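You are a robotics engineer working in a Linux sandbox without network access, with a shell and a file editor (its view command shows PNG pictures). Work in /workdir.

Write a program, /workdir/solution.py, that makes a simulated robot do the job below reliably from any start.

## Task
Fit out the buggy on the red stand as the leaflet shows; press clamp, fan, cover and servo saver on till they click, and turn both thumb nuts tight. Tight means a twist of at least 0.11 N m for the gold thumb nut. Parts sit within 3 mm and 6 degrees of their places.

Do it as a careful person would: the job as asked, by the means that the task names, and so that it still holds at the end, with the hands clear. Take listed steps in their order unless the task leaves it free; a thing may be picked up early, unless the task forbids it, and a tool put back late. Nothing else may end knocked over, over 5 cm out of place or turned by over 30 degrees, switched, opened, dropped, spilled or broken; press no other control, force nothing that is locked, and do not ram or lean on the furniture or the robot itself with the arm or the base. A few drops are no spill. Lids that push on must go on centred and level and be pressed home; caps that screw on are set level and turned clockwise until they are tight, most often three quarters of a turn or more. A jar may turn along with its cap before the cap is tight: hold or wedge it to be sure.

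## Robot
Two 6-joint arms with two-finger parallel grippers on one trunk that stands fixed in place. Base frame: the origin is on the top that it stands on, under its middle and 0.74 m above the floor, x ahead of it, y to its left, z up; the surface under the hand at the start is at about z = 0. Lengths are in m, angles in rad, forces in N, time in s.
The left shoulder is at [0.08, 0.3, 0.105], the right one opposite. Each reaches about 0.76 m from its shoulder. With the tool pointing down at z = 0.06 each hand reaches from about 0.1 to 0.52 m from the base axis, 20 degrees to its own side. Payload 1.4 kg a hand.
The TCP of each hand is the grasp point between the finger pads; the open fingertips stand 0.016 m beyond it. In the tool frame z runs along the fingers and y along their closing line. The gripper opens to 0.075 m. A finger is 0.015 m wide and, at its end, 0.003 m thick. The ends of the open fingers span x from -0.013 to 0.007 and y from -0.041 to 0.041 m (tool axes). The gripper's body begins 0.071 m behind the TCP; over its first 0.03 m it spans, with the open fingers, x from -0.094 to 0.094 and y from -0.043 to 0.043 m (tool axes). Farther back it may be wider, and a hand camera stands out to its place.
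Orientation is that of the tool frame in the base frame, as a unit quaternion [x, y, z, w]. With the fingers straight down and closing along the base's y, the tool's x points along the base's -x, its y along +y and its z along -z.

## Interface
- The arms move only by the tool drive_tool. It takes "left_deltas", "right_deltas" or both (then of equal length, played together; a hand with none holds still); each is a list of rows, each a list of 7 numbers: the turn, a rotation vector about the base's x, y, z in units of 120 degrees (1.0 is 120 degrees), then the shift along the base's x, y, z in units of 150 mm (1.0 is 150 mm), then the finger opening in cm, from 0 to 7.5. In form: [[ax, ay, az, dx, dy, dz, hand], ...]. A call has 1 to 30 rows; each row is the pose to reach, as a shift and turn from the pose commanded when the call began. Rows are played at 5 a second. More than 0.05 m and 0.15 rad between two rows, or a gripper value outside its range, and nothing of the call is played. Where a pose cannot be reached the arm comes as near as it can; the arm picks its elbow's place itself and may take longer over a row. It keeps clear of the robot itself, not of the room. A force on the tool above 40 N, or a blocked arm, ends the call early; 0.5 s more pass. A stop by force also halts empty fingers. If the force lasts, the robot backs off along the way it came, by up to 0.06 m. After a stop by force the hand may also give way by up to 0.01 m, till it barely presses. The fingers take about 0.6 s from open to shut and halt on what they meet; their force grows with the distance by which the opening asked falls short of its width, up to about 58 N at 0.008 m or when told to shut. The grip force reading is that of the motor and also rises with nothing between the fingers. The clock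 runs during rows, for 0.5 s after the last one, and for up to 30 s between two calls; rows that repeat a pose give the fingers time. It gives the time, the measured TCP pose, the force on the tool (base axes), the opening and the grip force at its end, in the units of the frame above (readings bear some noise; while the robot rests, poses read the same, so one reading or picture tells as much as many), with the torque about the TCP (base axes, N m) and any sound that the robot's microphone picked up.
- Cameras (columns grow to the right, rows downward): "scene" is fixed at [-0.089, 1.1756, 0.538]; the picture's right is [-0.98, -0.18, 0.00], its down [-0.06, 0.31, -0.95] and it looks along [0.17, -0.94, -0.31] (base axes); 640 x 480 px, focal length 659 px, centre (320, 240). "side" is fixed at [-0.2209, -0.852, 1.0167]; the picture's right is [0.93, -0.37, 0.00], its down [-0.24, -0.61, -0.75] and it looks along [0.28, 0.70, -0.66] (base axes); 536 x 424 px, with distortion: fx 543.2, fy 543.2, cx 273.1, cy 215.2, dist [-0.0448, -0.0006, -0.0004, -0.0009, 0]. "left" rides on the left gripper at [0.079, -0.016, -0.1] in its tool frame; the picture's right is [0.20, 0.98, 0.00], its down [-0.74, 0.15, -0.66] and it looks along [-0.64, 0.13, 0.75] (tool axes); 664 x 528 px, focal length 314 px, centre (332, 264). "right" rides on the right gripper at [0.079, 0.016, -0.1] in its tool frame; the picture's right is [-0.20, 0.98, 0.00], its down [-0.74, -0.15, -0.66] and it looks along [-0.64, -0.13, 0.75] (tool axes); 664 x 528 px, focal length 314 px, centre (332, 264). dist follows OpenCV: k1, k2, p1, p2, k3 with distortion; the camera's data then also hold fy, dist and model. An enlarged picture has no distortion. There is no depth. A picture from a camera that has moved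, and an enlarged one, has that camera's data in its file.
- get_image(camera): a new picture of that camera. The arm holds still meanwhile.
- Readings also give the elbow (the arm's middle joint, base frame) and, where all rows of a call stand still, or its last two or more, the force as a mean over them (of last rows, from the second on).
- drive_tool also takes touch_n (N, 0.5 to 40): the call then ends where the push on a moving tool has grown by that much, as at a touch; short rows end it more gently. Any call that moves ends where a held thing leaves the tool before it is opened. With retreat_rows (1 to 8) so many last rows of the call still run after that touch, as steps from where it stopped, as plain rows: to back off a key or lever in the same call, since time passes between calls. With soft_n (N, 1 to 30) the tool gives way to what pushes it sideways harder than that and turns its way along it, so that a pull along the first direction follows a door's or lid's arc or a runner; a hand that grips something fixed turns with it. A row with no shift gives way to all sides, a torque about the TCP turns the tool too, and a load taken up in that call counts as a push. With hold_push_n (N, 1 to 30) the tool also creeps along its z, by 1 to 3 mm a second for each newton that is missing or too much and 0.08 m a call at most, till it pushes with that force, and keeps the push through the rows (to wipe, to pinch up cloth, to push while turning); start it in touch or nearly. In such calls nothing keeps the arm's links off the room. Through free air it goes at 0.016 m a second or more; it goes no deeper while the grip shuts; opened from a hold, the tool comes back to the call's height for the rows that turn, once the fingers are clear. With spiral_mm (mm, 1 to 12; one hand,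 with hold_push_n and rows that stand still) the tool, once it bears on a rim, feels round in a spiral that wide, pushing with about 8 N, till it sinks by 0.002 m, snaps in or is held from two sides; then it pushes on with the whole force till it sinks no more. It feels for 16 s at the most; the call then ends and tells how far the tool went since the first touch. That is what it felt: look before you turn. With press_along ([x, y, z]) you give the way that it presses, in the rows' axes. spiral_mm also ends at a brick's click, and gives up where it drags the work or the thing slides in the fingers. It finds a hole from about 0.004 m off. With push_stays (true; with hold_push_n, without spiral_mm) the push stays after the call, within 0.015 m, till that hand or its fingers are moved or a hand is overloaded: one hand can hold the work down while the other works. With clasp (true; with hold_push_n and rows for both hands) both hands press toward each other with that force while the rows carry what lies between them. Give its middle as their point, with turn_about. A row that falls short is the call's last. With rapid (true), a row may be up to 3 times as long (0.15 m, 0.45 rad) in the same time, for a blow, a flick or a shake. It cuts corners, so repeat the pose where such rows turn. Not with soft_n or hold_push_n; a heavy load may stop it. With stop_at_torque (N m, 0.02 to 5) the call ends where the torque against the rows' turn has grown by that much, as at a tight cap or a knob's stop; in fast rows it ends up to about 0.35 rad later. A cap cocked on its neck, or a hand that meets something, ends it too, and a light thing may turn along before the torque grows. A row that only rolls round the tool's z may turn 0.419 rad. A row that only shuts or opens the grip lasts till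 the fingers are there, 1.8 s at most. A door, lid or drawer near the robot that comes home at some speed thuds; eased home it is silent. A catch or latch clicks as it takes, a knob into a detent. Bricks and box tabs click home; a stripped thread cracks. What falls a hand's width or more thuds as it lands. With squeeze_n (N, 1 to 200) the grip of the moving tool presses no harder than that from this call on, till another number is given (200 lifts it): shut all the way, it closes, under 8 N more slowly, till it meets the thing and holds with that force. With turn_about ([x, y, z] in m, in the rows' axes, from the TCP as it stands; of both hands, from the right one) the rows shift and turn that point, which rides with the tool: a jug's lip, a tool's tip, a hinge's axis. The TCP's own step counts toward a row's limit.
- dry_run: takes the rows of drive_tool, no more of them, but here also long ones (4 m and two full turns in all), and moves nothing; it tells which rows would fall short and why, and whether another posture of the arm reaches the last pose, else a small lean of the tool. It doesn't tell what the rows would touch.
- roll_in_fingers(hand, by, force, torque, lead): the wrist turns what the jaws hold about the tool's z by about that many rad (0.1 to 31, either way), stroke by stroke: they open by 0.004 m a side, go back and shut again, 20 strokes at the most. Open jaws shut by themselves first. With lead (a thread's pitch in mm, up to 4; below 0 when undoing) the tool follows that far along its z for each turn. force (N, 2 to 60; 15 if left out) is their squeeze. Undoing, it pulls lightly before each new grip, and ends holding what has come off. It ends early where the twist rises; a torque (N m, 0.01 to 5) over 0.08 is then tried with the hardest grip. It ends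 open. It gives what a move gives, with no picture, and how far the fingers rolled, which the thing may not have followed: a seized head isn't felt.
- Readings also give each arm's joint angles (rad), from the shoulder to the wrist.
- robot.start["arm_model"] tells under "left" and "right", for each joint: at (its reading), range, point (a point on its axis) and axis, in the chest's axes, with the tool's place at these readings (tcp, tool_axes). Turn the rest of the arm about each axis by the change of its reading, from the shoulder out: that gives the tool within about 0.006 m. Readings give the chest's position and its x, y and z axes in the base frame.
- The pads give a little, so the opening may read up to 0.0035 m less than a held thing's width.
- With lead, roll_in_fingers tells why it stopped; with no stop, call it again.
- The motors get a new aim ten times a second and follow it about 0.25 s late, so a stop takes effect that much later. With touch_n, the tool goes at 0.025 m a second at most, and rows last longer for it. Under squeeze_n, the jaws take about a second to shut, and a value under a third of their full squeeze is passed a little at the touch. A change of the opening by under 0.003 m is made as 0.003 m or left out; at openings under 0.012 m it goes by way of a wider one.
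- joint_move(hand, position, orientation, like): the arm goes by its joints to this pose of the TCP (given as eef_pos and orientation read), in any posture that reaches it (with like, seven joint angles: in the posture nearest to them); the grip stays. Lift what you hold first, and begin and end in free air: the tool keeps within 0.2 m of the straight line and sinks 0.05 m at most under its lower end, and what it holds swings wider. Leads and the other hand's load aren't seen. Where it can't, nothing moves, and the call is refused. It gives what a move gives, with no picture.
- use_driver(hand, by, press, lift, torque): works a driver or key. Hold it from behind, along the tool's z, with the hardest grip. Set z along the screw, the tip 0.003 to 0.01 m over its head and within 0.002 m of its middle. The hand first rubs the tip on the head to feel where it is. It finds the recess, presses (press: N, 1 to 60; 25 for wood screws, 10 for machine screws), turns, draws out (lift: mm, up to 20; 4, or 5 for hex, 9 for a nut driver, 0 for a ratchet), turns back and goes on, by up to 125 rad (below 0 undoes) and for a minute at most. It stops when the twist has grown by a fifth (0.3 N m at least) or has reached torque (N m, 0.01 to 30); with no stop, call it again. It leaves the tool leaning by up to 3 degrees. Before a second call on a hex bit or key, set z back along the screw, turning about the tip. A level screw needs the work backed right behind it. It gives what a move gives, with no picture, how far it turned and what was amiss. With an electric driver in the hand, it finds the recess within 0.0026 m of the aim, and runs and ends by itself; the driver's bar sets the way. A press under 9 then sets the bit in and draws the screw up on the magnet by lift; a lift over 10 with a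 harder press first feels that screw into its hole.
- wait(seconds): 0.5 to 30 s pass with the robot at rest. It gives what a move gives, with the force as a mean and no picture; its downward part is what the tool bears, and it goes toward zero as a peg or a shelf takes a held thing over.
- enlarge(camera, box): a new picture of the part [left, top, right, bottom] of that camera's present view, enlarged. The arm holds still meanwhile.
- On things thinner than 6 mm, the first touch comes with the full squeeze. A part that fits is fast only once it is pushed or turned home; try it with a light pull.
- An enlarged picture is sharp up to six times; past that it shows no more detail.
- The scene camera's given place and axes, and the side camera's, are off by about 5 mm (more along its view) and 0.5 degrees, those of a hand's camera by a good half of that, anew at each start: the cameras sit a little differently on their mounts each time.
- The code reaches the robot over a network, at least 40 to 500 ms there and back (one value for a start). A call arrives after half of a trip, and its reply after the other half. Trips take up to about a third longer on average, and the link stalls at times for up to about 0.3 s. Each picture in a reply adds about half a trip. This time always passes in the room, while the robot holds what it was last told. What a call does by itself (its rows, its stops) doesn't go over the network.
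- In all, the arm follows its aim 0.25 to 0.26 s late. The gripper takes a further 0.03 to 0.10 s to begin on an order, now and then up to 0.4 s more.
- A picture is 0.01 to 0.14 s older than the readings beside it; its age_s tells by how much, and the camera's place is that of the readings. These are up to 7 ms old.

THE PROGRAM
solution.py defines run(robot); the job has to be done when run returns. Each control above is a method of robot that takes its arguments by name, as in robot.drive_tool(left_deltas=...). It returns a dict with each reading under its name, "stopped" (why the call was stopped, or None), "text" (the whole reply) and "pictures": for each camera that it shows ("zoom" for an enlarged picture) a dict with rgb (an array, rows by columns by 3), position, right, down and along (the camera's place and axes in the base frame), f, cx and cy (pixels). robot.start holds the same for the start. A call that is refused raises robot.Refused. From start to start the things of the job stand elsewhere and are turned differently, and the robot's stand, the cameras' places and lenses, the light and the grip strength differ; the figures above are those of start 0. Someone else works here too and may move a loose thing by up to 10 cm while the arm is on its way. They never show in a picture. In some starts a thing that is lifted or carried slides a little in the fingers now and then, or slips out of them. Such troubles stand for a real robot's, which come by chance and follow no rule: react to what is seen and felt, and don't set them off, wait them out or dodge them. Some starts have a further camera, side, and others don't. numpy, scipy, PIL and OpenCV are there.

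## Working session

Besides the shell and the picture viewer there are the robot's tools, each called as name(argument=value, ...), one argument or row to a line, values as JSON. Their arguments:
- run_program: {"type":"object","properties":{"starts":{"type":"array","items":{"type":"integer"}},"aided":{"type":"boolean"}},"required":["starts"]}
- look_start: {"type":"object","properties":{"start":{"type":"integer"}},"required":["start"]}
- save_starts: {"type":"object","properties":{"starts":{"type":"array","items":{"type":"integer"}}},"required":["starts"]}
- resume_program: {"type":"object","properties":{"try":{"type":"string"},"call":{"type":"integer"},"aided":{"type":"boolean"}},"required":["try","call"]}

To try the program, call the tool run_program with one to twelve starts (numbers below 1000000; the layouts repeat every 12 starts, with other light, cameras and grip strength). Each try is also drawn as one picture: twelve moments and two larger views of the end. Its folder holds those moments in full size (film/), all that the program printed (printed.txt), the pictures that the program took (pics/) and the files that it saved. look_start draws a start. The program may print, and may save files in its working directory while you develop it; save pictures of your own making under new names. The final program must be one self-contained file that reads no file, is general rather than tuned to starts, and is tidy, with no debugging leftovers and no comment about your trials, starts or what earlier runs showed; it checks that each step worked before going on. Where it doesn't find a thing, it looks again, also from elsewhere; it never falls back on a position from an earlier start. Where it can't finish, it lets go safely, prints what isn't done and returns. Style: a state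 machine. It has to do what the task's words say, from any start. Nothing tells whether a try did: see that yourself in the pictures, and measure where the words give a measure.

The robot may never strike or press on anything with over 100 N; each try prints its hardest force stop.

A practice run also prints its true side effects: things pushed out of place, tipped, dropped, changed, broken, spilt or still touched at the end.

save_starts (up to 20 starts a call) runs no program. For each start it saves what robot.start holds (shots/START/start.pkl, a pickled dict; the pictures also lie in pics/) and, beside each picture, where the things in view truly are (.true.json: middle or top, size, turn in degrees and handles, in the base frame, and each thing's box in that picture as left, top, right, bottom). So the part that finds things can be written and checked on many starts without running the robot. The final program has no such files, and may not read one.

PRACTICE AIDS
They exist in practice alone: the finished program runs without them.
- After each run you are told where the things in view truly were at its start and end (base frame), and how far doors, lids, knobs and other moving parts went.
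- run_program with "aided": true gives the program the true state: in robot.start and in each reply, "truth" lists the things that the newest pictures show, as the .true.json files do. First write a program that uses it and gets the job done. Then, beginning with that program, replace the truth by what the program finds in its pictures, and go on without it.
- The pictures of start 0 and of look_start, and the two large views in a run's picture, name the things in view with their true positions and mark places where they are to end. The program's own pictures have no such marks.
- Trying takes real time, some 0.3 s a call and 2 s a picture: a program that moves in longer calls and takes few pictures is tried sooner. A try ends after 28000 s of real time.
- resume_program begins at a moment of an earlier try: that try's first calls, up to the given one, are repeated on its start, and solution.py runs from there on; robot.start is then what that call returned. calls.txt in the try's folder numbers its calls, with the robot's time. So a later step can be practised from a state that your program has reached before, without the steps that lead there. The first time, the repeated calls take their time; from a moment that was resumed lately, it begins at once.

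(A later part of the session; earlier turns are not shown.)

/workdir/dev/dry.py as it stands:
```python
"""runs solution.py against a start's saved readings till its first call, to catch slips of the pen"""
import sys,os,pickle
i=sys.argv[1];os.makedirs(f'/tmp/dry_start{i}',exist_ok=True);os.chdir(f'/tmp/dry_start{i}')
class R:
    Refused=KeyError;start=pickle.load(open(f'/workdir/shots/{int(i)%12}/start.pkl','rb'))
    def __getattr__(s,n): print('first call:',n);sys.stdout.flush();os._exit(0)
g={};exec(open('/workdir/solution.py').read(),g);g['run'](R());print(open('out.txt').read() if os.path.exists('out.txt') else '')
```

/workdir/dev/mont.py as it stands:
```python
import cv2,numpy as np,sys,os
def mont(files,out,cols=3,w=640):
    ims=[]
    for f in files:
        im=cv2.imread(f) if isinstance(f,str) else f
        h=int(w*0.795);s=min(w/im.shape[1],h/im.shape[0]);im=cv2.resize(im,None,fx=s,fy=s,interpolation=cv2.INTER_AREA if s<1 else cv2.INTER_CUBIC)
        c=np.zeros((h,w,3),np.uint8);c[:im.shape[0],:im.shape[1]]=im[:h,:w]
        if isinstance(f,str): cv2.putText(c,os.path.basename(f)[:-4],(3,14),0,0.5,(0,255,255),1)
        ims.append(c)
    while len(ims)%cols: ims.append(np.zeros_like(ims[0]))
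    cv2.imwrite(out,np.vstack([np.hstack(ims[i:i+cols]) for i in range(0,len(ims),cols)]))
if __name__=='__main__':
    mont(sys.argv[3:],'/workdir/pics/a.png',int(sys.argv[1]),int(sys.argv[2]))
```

```bash
cd /workdir && cat dev/m.py; for s in 148 151 152 153 154; do echo == $s; cat runs/055_start$s/printed.txt | head -40; done
```

```text
import sys,glob,cv2
sys.path.insert(0,'/workdir/dev')
from mont import mont
n=int(sys.argv[1]);fs=sys.argv[2:];ims=[]
for f in fs:
    im=cv2.imread(f);cv2.putText(im,f.split('/')[-1][:24],(5,22),0,.7,(0,255,255),2);ims.append(im)
mont(ims,'/workdir/pics/a.png',n,min(664,1340//n))
== 148
  425 s: the motor is fitted
  556 s: the clamp is fitted
  775 s: the speed controller is fitted
  826 s: the fan is fitted
  886 s: the receiver is fitted
  922 s: setback, as the left arm stopped: stopped in row 8 (left hand): the held thing left the tool; the commanded pose is now the measured one
 1051 s: the cover is fitted
 1156 s: the servo is fitted
 1164 s: setback, as the servo saver is not where it was
 1223 s: the servo saver is fitted
 1594 s: setback, as the right arm stopped: stopped in row 19 (right hand): the held thing left the tool; the commanded pose is now the measured one
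 1750 s: the pack is fitted
 1920 s: the strap is fitted
 2214 s: the thumb nut is fitted
 2522 s: the thumb nut is fitted
 2527 s: 12 of 12 parts are fitted
== 151
  406 s: the motor is fitted
  529 s: the clamp is fitted
  580 s: the speed controller is fitted
  627 s: the fan is fitted
  714 s: setback, as the strap is not where it was
  854 s: the receiver is fitted
  939 s: the cover is fitted
  987 s: the servo is fitted
 1238 s: setback, as the left arm stopped: stopped in row 9 (left hand): the held thing left the tool; the commanded pose is now the measured one
 1488 s: the servo saver is fitted
 1549 s: the pack is fitted
 1593 s: the strap is fitted
 1868 s: the thumb nut is fitted
 2181 s: the thumb nut is fitted
 2185 s: 12 of 12 parts are fitted
== 152
  469 s: the motor is fitted
  554 s: the clamp is fitted
  607 s: the speed controller is fitted
  617 s: setback, as the strap is not where it was
  828 s: the fan is fitted
  882 s: the receiver is fitted
  907 s: setback, as the cover does not sit well in the fingers
  972 s: the cover is fitted
 1068 s: the servo is fitted
 1149 s: the servo saver is fitted
 1266 s: the pack is fitted
 1326 s: the strap is fitted
 1609 s: the thumb nut is fitted
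 1927 s: the thumb nut is fitted
 1932 s: 12 of 12 parts are fitted
== 153
  448 s: the motor is fitted
  596 s: the clamp is fitted
  666 s: the speed controller is fitted
  740 s: the fan is fitted
  802 s: the receiver is fitted
  907 s: the cover is fitted
  965 s: the servo is fitted
  979 s: setback, as the strap is not where it was
 1131 s: setback, as the left arm stopped: a pose was out of reach
 1237 s: the servo saver is fitted
 1361 s: the pack is fitted
 1418 s: the strap is fitted
 1730 s: the thumb nut is fitted
 1757 s: setback, as the thumb nut is not where it was
 2104 s: the thumb nut is fitted
 2109 s: 12 of 12 parts are fitted
== 154
  342 s: setback, as the motor is not where it was
  429 s: the motor is fitted
  543 s: the clamp is fitted
  623 s: the speed controller is fitted
  670 s: the fan is fitted
  716 s: the receiver is fitted
  766 s: the cover is fitted
  964 s: the servo is fitted
 1054 s: the servo saver is fitted
 1169 s: the pack is fitted
 1223 s: the strap is fitted
 1483 s: the thumb nut is fitted
 1764 s: the thumb nut is fitted
 1768 s: 12 of 12 parts are fitted
```

```bash
cd /workdir && cat src/s11_job.py
```

```text
from s10_finder import *  # DEV
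import devlog  # DEV

# ----------------------------------------------------------------------------------------------------------------------
# The job, as a state machine: each state is a method that returns the next one
# ----------------------------------------------------------------------------------------------------------------------
STEPS = [(kind, seat) for kind in KIT for seat in kind.seats]
MOST_SETBACKS, MOST_CALLS, MOST_RAKINGS = 10, 2600, 8
MISHAPS = (Trouble, ArithmeticError, LookupError, ValueError)


class Job:
    def __init__(self, link):
        self.link, self.bench = link, Bench({hand: Arm(link, hand) for hand in HANDS})
        self.step, self.setbacks, self.rakings, self.clicks = 0, 0, 0, 0
        self.finder, self.rounds, self.wanted, self.raked_from, self.placed = None, 0, [MOTOR], [], False
        self.part, self.hand, self.holds, self.stuck, self.pushed, self.trouble, self.unsurveyed = [None] * 7

    def run(self, state):
        while state:
            state = self.attempt(state)

    def attempt(self, state):
        try:
            return state()
        except MISHAPS as trouble:
            note('TROUBLE', trouble if isinstance(trouble, Trouble) else __import__('traceback').format_exc())  # DEV
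            self.link.tell(f'setback, as {trouble}')
            self.trouble, self.setbacks = trouble, self.setbacks + 1
            self.unsurveyed = state if state in (self.locate, self.survey) else None
            return self.recover if self.setbacks <= MOST_SETBACKS and self.link.calls < MOST_CALLS else self.give_up

    def loose(self, kind):
        return [part for part in self.bench.parts if part.kind is kind and part.seat is None]

    def fitted(self, kind):
        return sum(part.kind is kind and part.seat is not None for part in self.bench.parts)

    def options(self, part, seat=None):
        """Each arm's grasps of a part where it lies, or on a seat."""
        return [Options(self.bench.planned_space(arm, part), part.kind, part.where if seat is None else seat, seat is not None)
                for arm in self.bench.arms.values()]

    def seat_options(self, part):
        return self.options(part, self.bench.buggy @ part.kind.seats[self.fitted(part.kind)])

    # Getting to know the bench

    def locate(self):
        """Lifts the hands over all that may lie on the table, finds the buggy, and by it where each hand truly is."""
        bench = self.bench
        bench.table, bench.buggy = Table(np.eye(4)), None
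        for arm in bench.arms.values():
            arm.unlearn()
            if bench.space(arm, OPEN).all(arm.q[None])[0] < 0.005:
                arm.follow([arm.q - (0, 0.1, 0, 0, 0, 0)])
        first, buggy = find_buggy(bench)
        for arm in bench.arms.values():
            arm.origin = inv(buggy)
        bench.table, bench.buggy = Table(inv(buggy)), np.eye(4)
        sights = list(calibrate(bench, first, 5))
        bench.other(first).origin, bench.table = first.base, Table(first.base)
        note('base off', step_of(devlog.LINK.chassis @ first.base) * 1000)  # DEV
        self.finder = Finder(bench)
        for sight in itertools.chain(sights, calibrate(bench, bench.other(first), 5)):
            self.finder.keep(sight)
        bench.table.account_for(BUGGY, np.eye(4), 0.02)
        return self.survey

    def relocate(self):
        """Looks how the buggy sits on its stand, once it seems to have been shoved."""
        self.trouble = None
        for arm in self.bench.arms.values():
            if follow_buggy(self.bench, arm):
                break
        return self.choose

    def survey(self):
        """Looks all over the table."""
        for _ in range(16):
            if not self.finder.explore(60):
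                break
        self.finder.trim()
        return self.search

    def search(self):
        """Follows up what the pictures suggest, and takes more of them while parts are missing."""
        self.finder.follow_up(max(0.35 - 0.04 * self.rounds, 0.15), 1 + self.rounds // 2, max(PROOF - 0.04 * self.rounds, 0.18))
        note('missing', [kind.name for kind in self.finder.missing()])  # DEV
        if not set(self.finder.missing()) & set(KIT if self.rounds < 4 and self.step == 0 else self.wanted):
            self.rounds = 0
            if not self.finder.missing():
                self.finder.forget()
            return self.choose
        self.rounds += 1
        if self.rounds > 10:
            self.trouble = Trouble('not all parts can be found')
            return self.give_up
        for _ in range(3):
            self.finder.explore(0, 1 + 0.8 * self.rounds)
        return self.search

    # Choosing what to do next

    def choose(self):
        """Goes for the next part of the leaflet. The nuts have to be within the fingers' reach while the strap is still loose."""
        if self.step == len(STEPS):
            return self.finish
        if isinstance(self.trouble, Shoved):
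            return self.relocate
        kind = STEPS[self.step][0]
        self.wanted = [NUT, STRAP] if kind is STRAP else [kind]
        if set(self.wanted) & set(self.finder.missing()):
            return self.search
        for part in sum(map(self.loose, self.wanted), [])[:None if kind is STRAP else 1]:
            self.part, self.hand, picks = part, None, self.options(part)
            bearable = WORST_HOLD + 4 * (len(part.rests) > 1) + 0.25 * len(self.raked_from)
            hard = min(cheapest(pick.costs, pick.hold)[0] for pick in picks) > bearable
            if hard and part.kind is not STRAP and not self.fitted(STRAP) and self.rakings < MOST_RAKINGS:
                self.stuck, self.wanted = part, self.wanted + [STRAP]
                return self.free if self.loose(STRAP) else self.search
        move = next_move(self.bench, part, picks, self.seat_options(part))[1]
        if move is None:
            self.bench.table.shave(part.middle)
            self.rakings -= 1
            raise Trouble(f'there is no way to take the {kind.name}')
        return self.begin(part, move)

    def free(self):
        """Goes for the strap to rake a part into the open, or first for a neighbour that is in the way of that."""
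        stuck, strap = self.stuck, self.loose(STRAP)[0]
        self.rakings += 1
        cost, move = rake_move(self.bench, stuck, self.raked_from, strap, self.options(strap))
        note('rake', stuck.kind.name, stuck.middle * 1000, cost)  # DEV
        if cost > HARD_RAKING:
            gaps = {part: distance_to([part.thing], apply(stuck.where, skin(stuck.kind)), 0.1).min()
                    for part in self.bench.parts if part.seat is None and part.detours < 3 and part not in (stuck, strap)}
            for part in sorted((part for part in gaps if gaps[part] < 0.09), key=gaps.get):
                clearing_cost, clearing = staged_move(self.bench, part, first_holds(part, self.options(part)),
                                                      self.seat_options(part), [stuck.middle])
                if clearing_cost < cost:
                    return self.begin(part, clearing)
        if move is None:
            self.rakings = MOST_RAKINGS
            return self.choose
        return self.begin(strap, move)

    def begin(self, part, move):
        self.part, self.holds, self.hand = part, move, Hand(self.bench, move[0].arm)
        part.detours = 0 if isinstance(move[1], Sweep) or move[1].seated else part.detours + 1
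        first, last = self.holds  # DEV
        note('MOVE', part.kind.name, first.arm.hand, first.cost, np.arccos(min(1, -first.tool[2, 2])) / DEG, '>', last.cost, np.arccos(min(1, -last.tool[2, 2])) / DEG, 'seat' if getattr(last, 'seated', 0) else last.where[:3, 3] * 1000, getattr(last, 'shift', 0) * 1000, 'tip', apply(first.grasp, TIP) * 1000, 'w', first.width * 1000)  # DEV
        return self.take

    # Moving and fitting parts

    def take(self):
        self.hand.grab(self.part, self.holds[0])
        self.hand.lift(self.holds[0])
        goal = self.holds[1]
        return self.rake if isinstance(goal, Sweep) else self.seat if goal.seated else self.put_down

    def put_down(self):
        self.hand.put_down(self.holds[1])
        return self.follow if self.pushed else self.choose

    def rake(self):
        sweep = self.holds[1]
        self.hand.go(shifted(sweep.tool, sweep.loaded_way[-1]))
        self.pushed, start = sweep.pushed, sweep.pushed.middle
        self.hand.rake(sweep)
        self.raked_from += [start, start + sweep.shift]
        return self.set_aside

    def set_aside(self):
        """Finds a free place for what the hand holds."""
        space, away = self.bench.planned_space(self.hand.arm, self.part), [self.pushed.middle] if self.pushed else []
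        move = staged_move(self.bench, self.part, [(space, self.holds[0])], self.seat_options(self.part), away)[1]
        if move is None:
            raise Trouble(f'there is no free place for the {self.part.kind.name}')
        self.holds = move
        note('aside', move[1].cost, move[1].where[:3, 3] * 1000)  # DEV
        return self.put_down

    def follow(self):
        """Looks where a part has been pushed to."""
        part, self.pushed = self.pushed, None
        self.look_for(part)
        return self.choose

    def look_for(self, part):
        self.bench.parts.remove(part)
        self.finder.fallen.add(part.kind)
        self.finder.forget(part.middle)
        self.finder.inspect(part.kind, part.where)
        for found in self.loose(part.kind):
            found.confirmed = norm(found.middle - part.middle) < 0.004

    def seat(self):
        self.clicks = self.link.clicks
        self.hand.seat(self.holds[1], self.setbacks < 3)
        return self.release

    def release(self):
        hold = self.holds[1]
        self.part.where, self.placed = hold.where, True
        self.hand.leave(hold.gap, hold.open_way)
        return self.tighten if self.part.kind is NUT else self.check

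    def retake(self):
        """Takes hold again of a part that has not gone home."""
        hold = copy.copy(self.holds[1])
        hold.where, hold.grasp = self.part.where, shifted(hold.grasp, Z * self.part.kind.drop)
        hold.tool = hold.where @ hold.grasp
        self.holds = hold, self.holds[1]
        try:
            self.hand.grab(self.part, hold)
        except Lost:
            return self.check
        if self.hand.comes_off():
            self.placed = False
            self.hand.carry([shifted(self.holds[1].where, offset) for offset in hold.loaded_way], 0.008)
            return self.seat
        if self.part.kind.button is not None:
            self.hand.press(self.clicks)
        return self.release

    def tighten(self):
        arcs = {arm: turning_arc(self.bench.planned_space(arm, self.part), self.part.where) for arm in self.bench.arms.values()}
        arm = max(arcs, key=lambda arm: len(arcs[arm]) + 8 * (arm is self.hand.arm))
        self.hand = Hand(self.bench, arm)
        if len(arcs[arm]) < 5 or not self.hand.tighten(arcs[arm]):
            raise Trouble('the thumb nut does not get tight')
        return self.check

    def check(self):
        """Looks whether the part lies on its seat; where it does not seem to, looks once more from elsewhere."""
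        bench, arm, part, seat = self.bench, self.hand.arm, self.part, self.holds[1].where
        clicked = part.kind.button is not None and self.link.clicks > self.clicks
        for again in (False, True):
            for q in free_views(bench, arm, [part.middle], [0.16, 0.2], [50, 65], 0.03, 1) if again else ():
                bench.travel(arm, q, OPEN)
            sight = arm.look([None, zoom_on(arm, corners_round(part.kind, seat, 0.02))])
            fit_buggy(bench, sight)
            fit = fit_placed(bench, sight, part, seat)
            versus(part, part.where)  # DEV
            home = is_home(part.kind, part.where, seat)
            if clicked or home and fit.score > (0.5 if again else 0.7):
                part.where = part.where if home else seat
                return self.advance
        if fit.score < 0.4:
            raise Lost(f'the {part.kind.name} is not on its seat')
        raise Trouble(f'the {part.kind.name} has not gone home')

    def advance(self):
        self.link.tell(f'the {self.part.kind.name} is fitted')
        self.part.seat, self.hand, self.part, self.placed = self.holds[1].where, None, None, False
        self.step, self.setbacks, self.rakings, self.raked_from = self.step + 1, 0, 0, []
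        for arm in self.bench.arms.values():
            arm.take_heart()
        return self.choose

    # Setbacks and the end

    def recover(self):
        """Gets the hand clear, lays aside what it still holds, and looks anew for a part that is lost."""
        if self.unsurveyed:
            return self.unsurveyed
        hand, part = self.hand, self.part
        if hand:
            hand.arm.failures.append(hand.arm.tool())
            if hand.arm.load and hand.grips(self.holds[0]) and not self.placed:
                hand.back_off()
                return self.set_aside
            if hand.arm.load and not self.placed:
                part.where = resting(part.kind, hand.where)
            hand.let_go(self.holds[0].gap)
        if self.placed and not isinstance(self.trouble, Lost):
            return self.tighten if part.kind is NUT else self.retake
        self.hand, self.part, self.placed = None, None, False
        if part:
            self.look_for(part)
        return self.follow if self.pushed else self.choose

    def give_up(self):
        """Tells what is not done, and lays down what is still in the hand."""
        self.link.tell(f'giving up, as {self.trouble}; not fitted: ' + ', '.join(kind.name for kind, _ in STEPS[self.step:]))
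        if self.hand:
            with contextlib.suppress(*MISHAPS):
                if self.hand.arm.load and not self.placed:
                    self.hand.back_off()
                    self.set_aside()
                    self.hand.put_down(self.holds[1])
            with contextlib.suppress(*MISHAPS):
                self.hand.let_go(self.holds[0].gap)
        return self.finish

    def finish(self):
        for arm in self.bench.arms.values():
            with contextlib.suppress(*MISHAPS):
                self.bench.park(arm)
        self.link.tell(f'{self.step} of {len(STEPS)} parts are fitted')
        note('FINISHED')  # DEV
        return None


def run(robot):
    job = Job(Link(robot))
    job.run(job.locate)
```

```bash
cd /workdir && python dev/m.py 3 runs/055_start148/pics/594_zoom.png runs/055_start151/pics/402_zoom.png runs/055_start152/pics/306_zoom.png runs/055_start153/pics/477_zoom.png runs/055_start153/pics/783_zoom.png runs/055_start154/pics/158_zoom.png
```

```text
(no output)
```

View /workdir/pics/a.png

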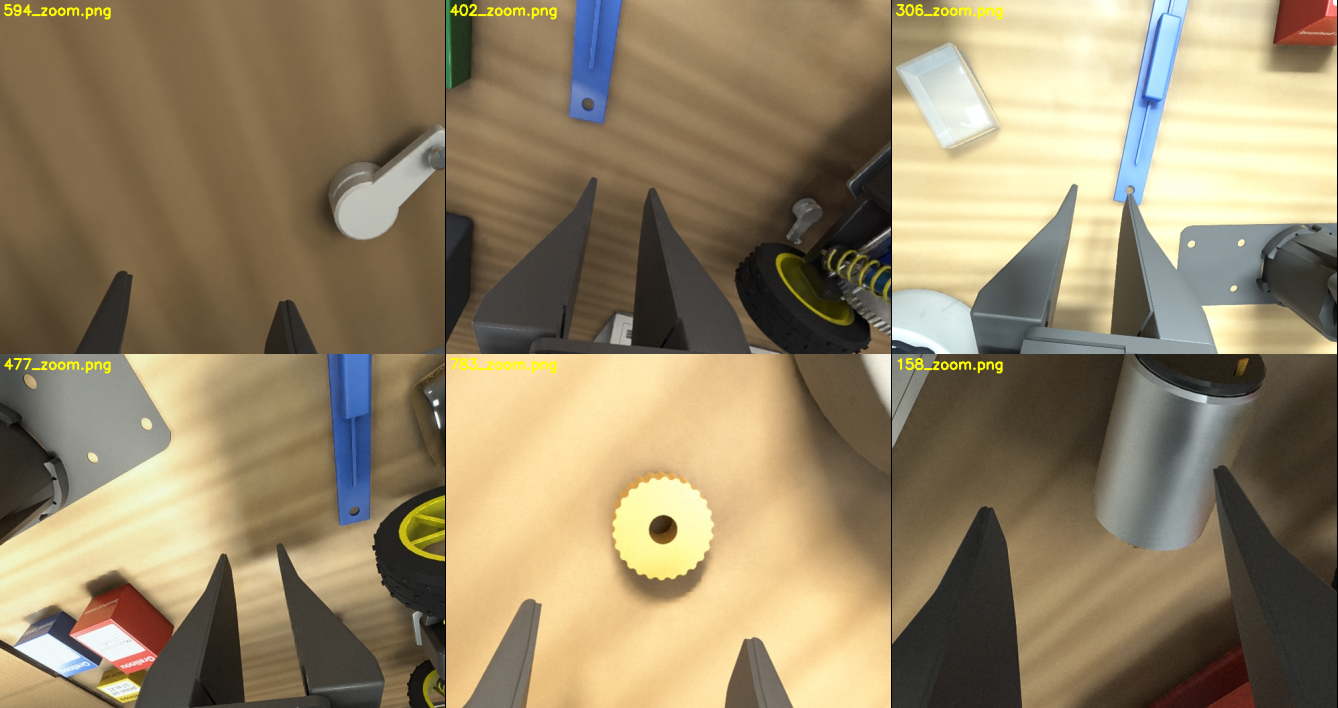

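```bash
cd /workdir && grep -n "not where it was" -B28 -A6 src/s9_handling.py; sed -n 1,244p src/s8_sighting.py | grep -n "def fit_part" -A48
```

```text
1-from s8_sighting import *  # DEV
2-from devtruth import versus, nut_truth  # DEV
3-
4-# ----------------------------------------------------------------------------------------------------------------------
5-# Handwork
6-# ----------------------------------------------------------------------------------------------------------------------
7-NUT_TWIST = 0.13     # N m; the stop goes by what the twist has beyond the joints' friction
8-NUT_SQUEEZE = 40     # N; with this grip the fingers slip on the knurl before the thread can strip
9-
10-
11-class Lost(Trouble):
12:    """A part is not where it was believed to be."""
13-
14-
15-class Shoved(Trouble):
16:    """The buggy is not where it was believed to be."""
17-
18-
19-class Hand:
20-    """What an arm does with parts."""
21-
22-    def __init__(self, bench, arm):
--
38-    def hover(self, where, tolerance=0.0006):
39-        self.carry([where])
40-        self.arm.settle(where @ inv(self.arm.held), tolerance)
41-
42-    # Taking and leaving
43-
44-    def look_again(self, part, where):
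45-        """Has a last look at a part, and one more for as long as it is not quite where it was.
46-
47-        The motor's flanks mirror the table, so less of its outline shows. A part that has just been confirmed from
48-        elsewhere may be hidden from here.
49-        """
50-        arm, part.where, confirmed, part.confirmed = self.arm, where, part.confirmed, False
51-        for _ in range(3):
52-            sight, before = arm.look([zoom_on(arm, corners_round(part.kind, part.where))]), part.middle
53-            fit = fit_lying(self.bench, sight, part)
54-            unclear = fit.score < (0.23 if part.kind is MOTOR else 0.3)
55-            if fit.points < 40 or unclear and confirmed:
56-                return
57-            if unclear:
58-                break
59-            part.where = sight.camera @ fit.where
60-            if part.middle[2] < 0.04 and turn_round(self.bench, sight, part, fit):
61-                raise Lost(f'the {part.kind.name} lies another way round')
62-            if norm((part.where - where)[:3, 3]) > 0.02:
63-                break
64-            if norm(part.middle - before) < 0.006:
65-                return
66:        raise Lost(f'the {part.kind.name} is not where it was')
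67-
68-    def pinch(self, tool, kind):
69-        """Closes the fingers at a pose; gives how far they are off it."""
70-        arm = self.arm
71-        arm.glide([tool], 0.003)
72-        arm.settle(tool, 0.001, 2)
--
194-        """Pushes a part along with the strap, bit by bit for as long as it yields, and comes back the same way."""
195-        arm, part = self.arm, sweep.pushed
196-        sight = arm.look([None, zoom_on(arm, corners_round(STRAP, self.where))])
197-        self.check_load(sight)
198-        if self.has_slid(sweep):
199-            raise Trouble('the strap has slid in the fingers')
200-        world = fit_buggy(self.bench, sight)
201-        start = sweep.where if world is None else world @ sweep.where
202-        way = [shifted(start, offset) for offset in sweep.loaded_way]
203-        self.carry(way[::-1], 0.008)
204-        self.hover(start, 0.001)
205-        for offset in along([sweep.shift], 0.025):
206-            self.carry([shifted(start, offset)], 0.006, unit(offset) * 0.5 * part.kind.weight, apply(inv(start), part.middle))
207-            note('raked', offset * 1000, *self.off(shifted(start, offset)))  # DEV
208-            if (shifted(start, offset) - self.where)[:3, 3] @ unit(offset) > 0.012:
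209-                break
210-        part.where = shifted(part.where, unit(sweep.shift) * max((self.where - start)[:3, 3] @ unit(sweep.shift) - RAKE_GAP, 0))
211-        self.carry([start, *way], 0.01)
212-
213-    # Seating
214-
215-    def sight_seat(self, hold):
216-        """Looks at the part in the hand and at its seat; gives the seat as the arm has it."""
217-        arm, kind, seat = self.arm, self.arm.load.kind, hold.where
218-        sight = arm.look([None, zoom_on(arm, np.vstack([corners_round(kind, where) for where in (seat, self.where)]))])
219-        self.check_hold(hold, False, sight)
220-        world = fit_buggy(self.bench, sight)
221-        if world is None:
222:            raise Shoved('the buggy is not where it was')
223-        arm.load.where = sight.tool @ arm.held
224-        versus(arm.load, arm.load.where)  # DEV
225-        for base in self.bench.parts:
226-            if base.kind.name == kind.base:
227-                fit = fit_part(self.bench, sight, base, [0.0005, 0.0005, 0.0003, 0.005, 0.005, 0.015])
228-                base.where = sight.camera @ fit.where if fit.score > 0.5 else base.where
117:def fit_part(bench, sight, part, spread, search=0.0, shaded=False):
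118-    """Fits a part near its believed pose; the spread is in the world's axes, the search an angle in the picture."""
119-    view, shape, guess = sight.views[-1], part.kind.shape, inv(sight.camera) @ part.where
120-    others = sight.seen([thing for thing in bench.things(part) if thing[0].exact])
121-    middle, fits, shaded = pose(part.where[:3, :3].T, shape.middle), [], shaded or part.kind is NUT
122-
123-    def fitted(start, near=guess):
124-        return Fit([view], shape, near, covariance_in(middle, spread), others, (view.f * 0.015, 8, 5), start, shaded)
125-
126-    for yaw in (0, -6, 6, -12, 12) if search and part.kind is not NUT else (0,):
127-        start = guess @ middle @ flat(0, 0, 0, yaw * DEG) @ inv(middle)
128-        fits.append(fitted(best_shift(view, shape, start, others, view.f * search)[0] if search else start))
129-        if fits[-1].score > 0.8:
130-            break
131-    fit = max(fits, key=lambda fit: fit.score)
132-    if search and part.kind in (STRAP, PACK):
133-        slides = np.arange(0.007, 0.03 if fit.score > 0.85 else 0.075, 0.007)
134-        fits += [fitted(start, start) for start in fit.where @ flat(0, np.r_[slides, -slides])]
135-        fit = max(fits, key=lambda other: other.score + 0.01 * (other is fit))
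136-    note('part', part.kind.name, fit.score, fit.points, (sight.camera @ fit.where - part.where)[:3, 3] * 1000, turn_of((sight.camera @ fit.where @ inv(part.where))[:3, :3]) / DEG); show(fit, 'p')  # DEV
137-    return fit
138-
139-
140-def fit_lying(bench, sight, part):
141-    """Fits a part that is about to be taken. The strap is so long that one of its ends may have come to lie on something."""
142-    fits, where = [fit_part(bench, sight, part, TABLE_SPREAD, 0.05)], part.where
143-    if part.kind is STRAP and part.middle[2] < 0.04 and fits[0].score < 0.9:
144-        for slope in np.radians([-9, -4.5, 4.5, 9]):
145-            part.where = resting(STRAP, where) @ pose(rot(0, slope), Z * STRAP.shape.high[1] * abs(slope))
146-            fits.append(fit_part(bench, sight, part, [0.006, 0.006, 0.002, 0.015, 0.015, 0.1], 0.05))
147-    part.where = where
148-    return max(fits, key=lambda fit: fit.score + 0.07 * (fit is fits[0]))
149-
150-
151-def upper_face(bench, sight, part, lines):
152-    """The log brightness along some level lines, given from the middle of a part, as far as they show clearly and whole."""
153-    view, points = sight.views[-1], apply(inv(sight.camera), part.middle + lines)
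154-    others = sight.seen([thing for thing in bench.things(part) if thing[0].exact])
155-    pixels, depths = view.project(points), cast(others, unit(points.reshape(-1, 3)))[0].reshape(points.shape[:2])
156-    shown = ((depths > norm(points)) & view.inside(pixels, 2)).all(1) & (unit(sight.camera[:3, 3] - part.middle)[2] > 0.45)
157-    return np.log(view.sample(pixels).sum(-1) + 30)[shown]
158-
159-
160-def shows_collar(bench, sight, part):
161-    """Whether the upper face of a nut shows the collar that belongs underneath; None where too little of it is in view."""
162-    spokes = rot(2, np.arange(24) * 15 * DEG)[:, None, :, 0] * np.arange(4.6, 8.3, 0.25)[:, None] * MM
163-    brightness = upper_face(bench, sight, part, spokes + Z * 0.0052)
164-    if len(brightness) < 12:
165-        return None
```

```bash
cd /workdir && sed -n 1,90p src/s4_vision.py; cat dev/nb.py
```

```text
from s2_shapes import *  # DEV

# ----------------------------------------------------------------------------------------------------------------------
# Pictures, and the fitting of shapes to the edges in them
# ----------------------------------------------------------------------------------------------------------------------
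def features(rgb):
    """Log brightness and two hue values that change little with shade."""
    rgb = np.asarray(rgb, np.float32)
    level = rgb.mean(-1) + 16
    r, g, b = rgb[..., 0], rgb[..., 1], rgb[..., 2]
    return np.stack([np.log(level), (r - g) / level, ((r + g) / 2 - b) / level], -1)


COLOUR_FEATURES = features(list(COLOURS.values()))


class Lens:
    def __init__(self, f, centre, size):
        self.f, self.centre, self.size = float(f), np.float32(centre) - 0.5, np.array(size)

    def project(self, points):
        return points[..., :2] / np.maximum(points[..., 2:], 0.002) * self.f + self.centre

    def rays(self, pixels):
        return unit(np.concatenate([(pixels - self.centre) / self.f, np.ones_like(pixels[..., :1])], -1))

    def inside(self, pixels, margin=0):
        return np.all((pixels >= margin) & (pixels <= self.size - 1 - margin), -1)

    def pick(self, image, pixels, outside=0):
        pixels = np.int32(pixels + 0.5)
        column, row = np.clip(pixels[..., 0], 0, self.size[0] - 1), np.clip(pixels[..., 1], 0, self.size[1] - 1)
        return np.where((column == pixels[..., 0]) & (row == pixels[..., 1]), image[row, column], outside)

    def cover(self, things, spheres=()):
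        """The pixels that (shape, pose) pairs and spheres take up, all given in the camera's frame."""
        mask = np.zeros(self.size[::-1], np.uint8)
        for shape, where in things:
            seen = apply(where, shape.corners)
            pixels, ends = np.int32(np.rint(self.project(seen))), np.cumsum([0] + [len(solid) for solid in shape.solids])
            for first, last in zip(ends, ends[1:]):
                if seen[first:last, 2].max() > 0.02:
                    cv2.fillConvexPoly(mask, cv2.convexHull(pixels[first:last]), 1)
        for sphere in spheres:
            if sphere[2] > max(sphere[3], 0.4 * norm(sphere[:3])):
                radius = self.f * sphere[3] * norm(sphere[:3]) / sphere[2] ** 2
                cv2.circle(mask, np.int32(self.project(sphere[:3])).tolist(), int(radius), 1, -1)
        return mask


class View(Lens):
    """One picture, freed of distortion."""

    def __init__(self, picture):
        rgb = np.asarray(picture['rgb'], np.uint8)
        super().__init__(picture['f'], (picture['cx'], picture['cy']), rgb.shape[1::-1])
        if picture.get('dist') is not None:
            given, plain = [np.array([[self.f, 0, self.centre[0]], [0, fy, self.centre[1]], [0, 0, 1]])
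                            for fy in (picture.get('fy', self.f), self.f)]
            rgb = cv2.undistort(rgb, given, np.array(picture['dist'], float), None, plain)
        self.rgb = cv2.GaussianBlur(np.float32(rgb), (0, 0), 0.8)

    def sample(self, pixels):
        grid = np.float32(pixels).reshape(len(pixels), -1, 2)
        values = cv2.remap(self.rgb, grid, None, cv2.INTER_LINEAR, borderMode=cv2.BORDER_REPLICATE)
        return values.reshape(pixels.shape[:-1] + (3,))


TONES = {  # spans of warmth (as a share of the wood's), of tint (away from green) and of log brightness over the wood's
    'wood': ((0.75, 1.25), (-0.06, 0.06), (-0.3, 0.25)), 'plate': ((-1, 0.4), (-0.1, 0.08), (-0.5, 9)),
    'black': ((-0.7, 1.5), (-0.1, 0.15), (-9, -0.25)), 'white': ((-0.4, 0.45), (-0.07, 0.07), (0.15, 9)),
    'silver': ((-0.4, 0.7), (-0.07, 0.07), (-0.2, 9)), 'clear': ((-0.1, 0.68), (-0.05, 0.05), (-0.05, 0.5)),
    'gold': ((1.35, 99), (-0.3, -0.03), (-9, 9)), 'orange': ((2.2, 99), (-0.03, 0.42), (-9, 9)),
    'groove': ((2.2, 99), (-0.03, 0.6), (-9, 9)), 'red': ((1.5, 99), (0.35, 9), (-9, 9)),
    'band': ((1.5, 99), (0.25, 0.7), (-9, 9)), 'label': ((0.6, 99), (0.08, 0.65), (-0.5, 9)),
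    'stand': ((1, 99), (0.2, 9), (-9, 9)), 'purple': ((-9, 0.3), (0.15, 9), (-9, 9)),
    'blue': ((-99, -0.7), (-9, 0.1), (-9, 9)), 'glare': ((-0.4, 1.35), (-0.3, 0.07), (0.06, 9)),
    'any': ((-99, 99), (-9, 9), (-9, 9)),
}
WOOD_WARMTH = 0.45
COMPASS = np.float32(rot(2, np.arange(16) * np.pi / 8)[:, :2, 0])


def colour_bit(name):
    return 1 << COLOUR_NAMES.index(name)




class Record(Lens):
"""nut pattern on true nuts and on the yellow box"""
import sys,glob,json,re,pickle
sys.path[:0]=['/workdir/src','/workdir/dev']
from r import *
from multiprocessing import Pool
def pic(f):
    d=json.load(open(f[:-4]+'.json'));d['rgb']=cv2.imread(f)[...,::-1].copy();return d
def cases():
    out=[]
    for R in sorted(glob.glob('/workdir/runs/05[0-5]_*')):
        n=int(R.split('start')[1]);T=[]
        for f in glob.glob(f'/workdir/shots/{n%12}/pics/*.true.json'):
            d=json.load(open(f));T+=d if isinstance(d,list) else d.get('things',d.get('truth',[]))
        P={(k,tuple(t['centre'])) for t in T for k in('gold','pinions') if k in t['name']}
        b=BB(n)[:3,3];P={p for p in P if p[0]=='gold'}|{('box',(b[0]+.005,b[1]-.443,.01))}
        for f in sorted(glob.glob(R+'/pics/*zoom.json')):
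            c=json.load(open(f))
            for k,p in P:
                d=np.array(p)-c['position'];z=d@c['along']
                if z<.08 or z>.3 or c['f']<500: continue
                u,v=c['cx']+c['f']*(d@c['right'])/z,c['cy']+c['f']*(d@c['down'])/z
                if 150<u<514 and 120<v<408: out.append((f[:-5]+'.png',k,p))
    return out
def one(a):
    f,k,p=a;cv2.setNumThreads(1);P=pic(f);view=View(P);cam=camera_of(P);hand='left'
    scr=np.zeros(view.size[::-1],np.uint8);rec=Record(view,cam,scr)
    g=np.stack(np.meshgrid(*[np.arange(-.04,.041,.006)]*2,0),-1).reshape(-1,3)+np.array(p)*(1,1,0)
    pat=patterns(NUT,False)[0];B=pat.best(g,[rec],1)
    if not B: return f,k,0,0,0,None
    s,w=B[0];ring=[]
    old=Tally.add
    def add(self,which,detail,colours,wanted,weights,r): ring.append(r);old(self,which,detail,colours,wanted,weights,r)
    Tally.add=add;pat.scores(np.r_[w[:2,3],0][None],[rec]);Tally.add=old
    guess=inv(cam)@w;mid=pose(w[:3,:3].T,NUT.shape.middle)
    fit=Fit([view],NUT.shape,guess,covariance_in(mid,[.004,.004,.008,.03,.03,.15]),[],(view.f*.015,8,5),best_shift(view,NUT.shape,guess,[],view.f*.015)[0],True)
    u=view.project(apply(guess,NUT.shape.middle));r=int(.035*view.f/norm(guess[:3,3]))
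    im=cv2.resize(cv2.copyMakeBorder(P['rgb'][...,::-1],r,r,r,r,0)[max(0,int(u[1])):max(0,int(u[1]))+2*r,max(0,int(u[0])):max(0,int(u[0]))+2*r],(130,130)) if view.inside(u) else np.zeros((130,130,3),np.uint8)
    return f,k,s,fit.score,(ring[0]&colour_bit('gold')>0).mean(),im
if __name__=='__main__':
    C=cases();print(len(C),sum(c[1]=='box' for c in C))
    with Pool(4) as p: res=p.map(one,C)
    pickle.dump(res,open(sys.argv[1],'wb'))
```

```bash
cd /workdir && python dev/build.py solution.py && timeout 500 python dev/dry.py 3 2>&1 | tail -5; cp -r src bak/src_056; cp solution.py bak/solution_056.py; wc -l solution.py; grep -n "DEV\|devlog\|note(" solution.py | head
```

```text
unused global COVER
unused global _
undefined set()
3298 lines; longer than 130: []
first call: drive_tool
3297 solution.py
```

run_program(
  starts=[159,160,161,162,163,164,165,166,167,168,169,170],
)

```text
start 159: the program ran to its end; ended at 2100 s after 963 calls; force stops 0; side effects: none; picture: runs/056_start159/film.png
truly, at the start (base frame, m): silver buggy motor middle [0.49, 0.076, 0.018], turned -179.0 degrees; orange speed controller middle [0.362, 0.163, 0.012], turned -133.0 degrees; purple receiver middle [0.412, 0.23, 0.008], turned -97.0 degrees; red banded servo middle [0.209, 0.221, 0.021], turned -179.0 degrees; long stick pack middle [0.348, -0.134, 0.012], turned 48.0 degrees; blue battery strap middle [0.199, -0.113, 0.007], turned 98.0 degrees; red finned motor clamp middle [0.606, -0.146, 0.013], turned 64.0 degrees; black cooling fan middle [0.482, 0.179, 0.006], turned -144.0 degrees; clear receiver cover middle [0.111, 0.157, 0.01], turned 55.0 degrees; white servo saver middle [0.146, 0.067, 0.006], turned 165.0 degrees; gold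 thumb nut middle [0.423, 0.015, 0.006], turned 0.0 degrees; gold thumb nut middle [0.463, -0.11, 0.006], turned -52.0 degrees; boxed shocks middle [0.342, -0.32, 0.011], turned -90.0 degrees; club address label middle [0.5, -0.358, 0.075], turned -90.0 degrees; front right buggy wheel middle [0.407, 0.175, 0.062], turned to -0.0 degrees (shut 0.0, open 360.0); boxed bearings middle [0.392, -0.398, 0.012], turned -90.0 degrees
truly, at the end (base frame, m): silver buggy motor middle [0.353, -0.023, 0.063], turned 0.0 degrees; orange speed controller middle [0.351, 0.027, 0.055], turned -90.0 degrees; purple receiver middle [0.352, 0.076, 0.051], turned -90.0 degrees; red banded servo middle [0.351, 0.12, 0.064], turned -90.0 degrees; long stick pack middle [0.285, 0.045, 0.055], turned -90.0 degrees; blue battery strap middle [0.284, 0.045, 0.074], turned -90.0 degrees; red finned motor clamp middle [0.35, -0.023, 0.077], turned -90.0 degrees; black cooling fan middle [0.351, 0.027, 0.069], turned -180.0 degrees; clear receiver cover middle [0.352, 0.076, 0.053], turned 90.0 degrees; white servo saver middle [0.341, 0.129, 0.086], turned -90.0 degrees; gold thumb nut middle [0.284, 0.125, 0.076], turned -81.0 degrees; brown spares carton left bottom flap middle [0.25, -0.535, 0.008], turned to 0.0 degrees (shut 90.0, open 0.0); boxed servo middle [0.242, -0.398, 0.013], turned -90.0 degrees; brown spares carton left wall middle [0.332, -0.535, 0.008], turned to 2.0 degrees (shut 90.0, open 0.0); boxed pinions middle [0.325, -0.398, 0.01], turned -90.0 degrees; boxed motor middle [0.245, -0.32, 0.02], turned -90.0 degrees
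truly, parts that move: front right buggy wheel turns from 0 (shut) to 360 (open) degrees: -0 at the start, -0 to -0 on the way, 0 at the end; front left buggy wheel turns from 0 (shut) to 360 (open) degrees: -0 at the start, -0 to 0.2 on the way, 0.2 at the end; rear right buggy wheel turns from 0 (shut) to 360 (open) degrees: -0 at the start, -0 to -0 on the way, 0 at the end; rear left buggy wheel turns from 0 (shut) to 360 (open) degrees: -0 at the start, -0 to -0 on the way, 0 at the end; brown spares carton left bottom flap turns from 90 (shut) to 0 (open) degrees: 0 at the start, 0 to 0 on the way, 0 at the end; brown spares carton left wall turns from 90 (shut) to 0 (open) degrees: 2 at the start, 2 to 2 on the way, 2 at the end; brown spares carton front bottom flap turns from 90 (shut) to 0 (open) degrees: 0 at the start, 0 to 0 on the way, 0 at the end
  464 s: the motor is fitted
  523 s: setback, as the clamp is not where it was
  660 s: the clamp is fitted
  941 s: the speed controller is fitted
  998 s: the fan is fitted
 1047 s: the receiver is fitted
 1093 s: the cover is fitted
 1192 s: the servo is fitted
 1252 s: the servo saver is fitted
 1435 s: the pack is fitted
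 1478 s: the strap is fitted
 1767 s: the thumb nut is fitted
 2095 s: the thumb nut is fitted
 2100 s: 12 of 12 parts are fitted

start 160: the program ran to its end; ended at 2204 s after 965 calls; force stops 0; side effects: none; picture: runs/056_start160/film.png
truly, at the start (base frame, m): silver buggy motor middle [0.417, -0.024, 0.018], turned -165.0 degrees; orange speed controller middle [0.138, 0.213, 0.012], turned -74.0 degrees; purple receiver middle [0.193, 0.297, 0.008], turned 110.0 degrees; red banded servo middle [0.112, 0.112, 0.021], turned 19.0 degrees; long stick pack middle [0.219, -0.136, 0.012], turned -152.0 degrees; blue battery strap middle [0.308, -0.226, 0.007], turned 2.0 degrees; red finned motor clamp middle [0.377, -0.158, 0.013], turned -132.0 degrees; black cooling fan middle [0.424, 0.037, 0.006], turned 70.0 degrees; clear receiver cover middle [0.295, 0.213, 0.01], turned -12.0 degrees; white servo saver middle [0.342, 0.301, 0.006], turned 34.0 degrees; gold thumb nut middle [0.194, 0.167, 0.006], turned -55.0 degrees; gold thumb nut middle [0.11, -0.102, 0.006], turned 74.0 degrees; club address label middle [0.45, -0.358, 0.075], turned -90.0 degrees; label feeder middle [0.476, -0.358, 0.038], turned -90.0 degrees; front right buggy wheel middle [0.357, 0.175, 0.062], turned to -0.0 degrees (shut 0.0, open 360.0); boxed shocks middle [0.292, -0.32, 0.011], turned -90.0 degrees
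truly, at the end (base frame, m): silver buggy motor middle [0.304, -0.023, 0.063], turned 1.0 degrees; orange speed controller middle [0.301, 0.027, 0.055], turned 90.0 degrees; purple receiver middle [0.302, 0.075, 0.051], turned -90.0 degrees; red banded servo middle [0.301, 0.121, 0.064], turned -90.0 degrees; long stick pack middle [0.234, 0.044, 0.055], turned -90.0 degrees; blue battery strap middle [0.233, 0.045, 0.074], turned 90.0 degrees; red finned motor clamp middle [0.3, -0.023, 0.077], turned -91.0 degrees; black cooling fan middle [0.301, 0.027, 0.069], turned 0.0 degrees; clear receiver cover middle [0.302, 0.076, 0.053], turned -90.0 degrees; white servo saver middle [0.291, 0.129, 0.086], turned -90.0 degrees; gold thumb nut middle [0.233, 0.125, 0.076], turned 10.0 degrees; gold thumb nut middle [0.234, -0.035, 0.076], turned 53.0 degrees; brown spares carton left bottom flap middle [0.2, -0.535, 0.008], turned to 0.0 degrees (shut 90.0, open 0.0); brown spares carton left wall middle [0.282, -0.535, 0.008], turned to 2.0 degrees (shut 90.0, open 0.0); boxed servo middle [0.192, -0.398, 0.013], turned -90.0 degrees; brown spares carton front bottom flap middle [0.196, -0.565, 0.002], turned to 0.0 degrees (shut 90.0, open 0.0)
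truly, parts that move: front right buggy wheel turns from 0 (shut) to 360 (open) degrees: -0 at the start, -0 to -0 on the way, -0 at the end; front left buggy wheel turns from 0 (shut) to 360 (open) degrees: -0 at the start, -0 to -0 on the way, -0 at the end; rear right buggy wheel turns from 0 (shut) to 360 (open) degrees: -0 at the start, -0 to -0 on the way, -0 at the end; rear left buggy wheel turns from 0 (shut) to 360 (open) degrees: -0 at the start, -7.3 to -0 on the way, -7.3 at the end; brown spares carton left bottom flap turns from 90 (shut) to 0 (open) degrees: 0 at the start, 0 to 0 on the way, 0 at the end; brown spares carton left wall turns from 90 (shut) to 0 (open) degrees: 2 at the start, 2 to 2 on the way, 2 at the end; brown spares carton front bottom flap turns from 90 (shut) to 0 (open) degrees: 0 at the start, 0 to 0 on the way, 0 at the end
  410 s: the motor is fitted
  541 s: the clamp is fitted
  758 s: the speed controller is fitted
  820 s: the fan is fitted
  884 s: the receiver is fitted
  994 s: the cover is fitted
 1084 s: the servo is fitted
 1133 s: the servo saver is fitted
 1415 s: the pack is fitted
 1594 s: the strap is fitted
 1888 s: the thumb nut is fitted
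 2199 s: the thumb nut is fitted
 2204 s: 12 of 12 parts are fitted

start 161: the program ran to its end; ended at 1847 s after 848 calls; force stops 0; side effects: none; picture: runs/056_start161/film.png
truly, at the start (base frame, m): silver buggy motor middle [0.143, 0.093, 0.018], turned -133.0 degrees; orange speed controller middle [0.126, 0.421, 0.012], turned 117.0 degrees; purple receiver middle [0.438, 0.422, 0.008], turned 106.0 degrees; red banded servo middle [0.359, 0.453, 0.021], turned 141.0 degrees; long stick pack middle [0.368, 0.073, 0.012], turned -10.0 degrees; blue battery strap middle [0.327, -0.099, 0.007], turned 2.0 degrees; red finned motor clamp middle [0.405, -0.01, 0.013], turned 121.0 degrees; black cooling fan middle [0.138, 0.229, 0.006], turned 86.0 degrees; clear receiver cover middle [0.191, 0.328, 0.01], turned 161.0 degrees; white servo saver middle [0.375, 0.396, 0.006], turned 6.0 degrees; gold thumb nut middle [0.317, 0.323, 0.006], turned -103.0 degrees; gold thumb nut middle [0.419, 0.306, 0.006], turned 128.0 degrees; front right buggy wheel middle [0.407, 0.325, 0.062], turned to -0.0 degrees (shut 0.0, open 360.0); boxed bearings middle [0.392, -0.248, 0.012], turned -90.0 degrees; buggy chassis middle [0.32, 0.204, 0.076], turned -90.0 degrees; club address label middle [0.5, -0.208, 0.075], turned -90.0 degrees
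truly, at the end (base frame, m): silver buggy motor middle [0.353, 0.127, 0.063], turned 0.0 degrees; orange speed controller middle [0.351, 0.178, 0.055], turned 90.0 degrees; purple receiver middle [0.352, 0.227, 0.051], turned -90.0 degrees; red banded servo middle [0.351, 0.271, 0.064], turned -90.0 degrees; long stick pack middle [0.283, 0.195, 0.055], turned -90.0 degrees; blue battery strap middle [0.283, 0.196, 0.074], turned -90.0 degrees; red finned motor clamp middle [0.35, 0.127, 0.077], turned -89.0 degrees; black cooling fan middle [0.351, 0.178, 0.069], turned 180.0 degrees; clear receiver cover middle [0.352, 0.226, 0.053], turned 90.0 degrees; white servo saver middle [0.341, 0.279, 0.086], turned -90.0 degrees; gold thumb nut middle [0.284, 0.275, 0.076], turned -136.0 degrees; gold thumb nut middle [0.284, 0.115, 0.076], turned 18.0 degrees; front left buggy wheel middle [0.233, 0.325, 0.062], turned to -0.0 degrees (shut 0.0, open 360.0); brown spares carton back bottom flap middle [0.246, -0.555, 0.011], turned to 0.0 degrees (shut 90.0, open 0.0); brown spares carton back wall middle [0.332, -0.555, 0.011], turned to 178.0 degrees (shut 90.0, open 0.0); brown spares carton front bottom flap middle [0.246, -0.415, 0.002], turned to 0.0 degrees (shut 90.0, open 0.0)
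truly, parts that move: front right buggy wheel turns from 0 (shut) to 360 (open) degrees: -0 at the start, -0 to -0 on the way, -0 at the end; front left buggy wheel turns from 0 (shut) to 360 (open) degrees: -0 at the start, -0 to -0 on the way, -0 at the end; rear right buggy wheel turns from 0 (shut) to 360 (open) degrees: -0 at the start, -0 to -0 on the way, -0 at the end; rear left buggy wheel turns from 0 (shut) to 360 (open) degrees: -0 at the start, -0 to -0 on the way, -0 at the end; brown spares carton back bottom flap turns from 90 (shut) to 0 (open) degrees: 0 at the start, 0 to 0 on the way, 0 at the end; brown spares carton back wall turns from 90 (shut) to 0 (open) degrees: 178 at the start, 178 to 178 on the way, 178 at the end; brown spares carton front bottom flap turns from 90 (shut) to 0 (open) degrees: 0 at the start, 0 to 0 on the way, 0 at the end
  390 s: the motor is fitted
  513 s: the clamp is fitted
  568 s: the speed controller is fitted
  616 s: the fan is fitted
  658 s: the receiver is fitted
  778 s: the cover is fitted
  861 s: the servo is fitted
  909 s: the servo saver is fitted
 1049 s: the pack is fitted
 1297 s: the strap is fitted
 1572 s: the thumb nut is fitted
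 1843 s: the thumb nut is fitted
 1847 s: 12 of 12 parts are fitted

start 162: the program ran to its end; ended at 1987 s after 975 calls; force stops 0; side effects: none; picture: runs/056_start162/film.png
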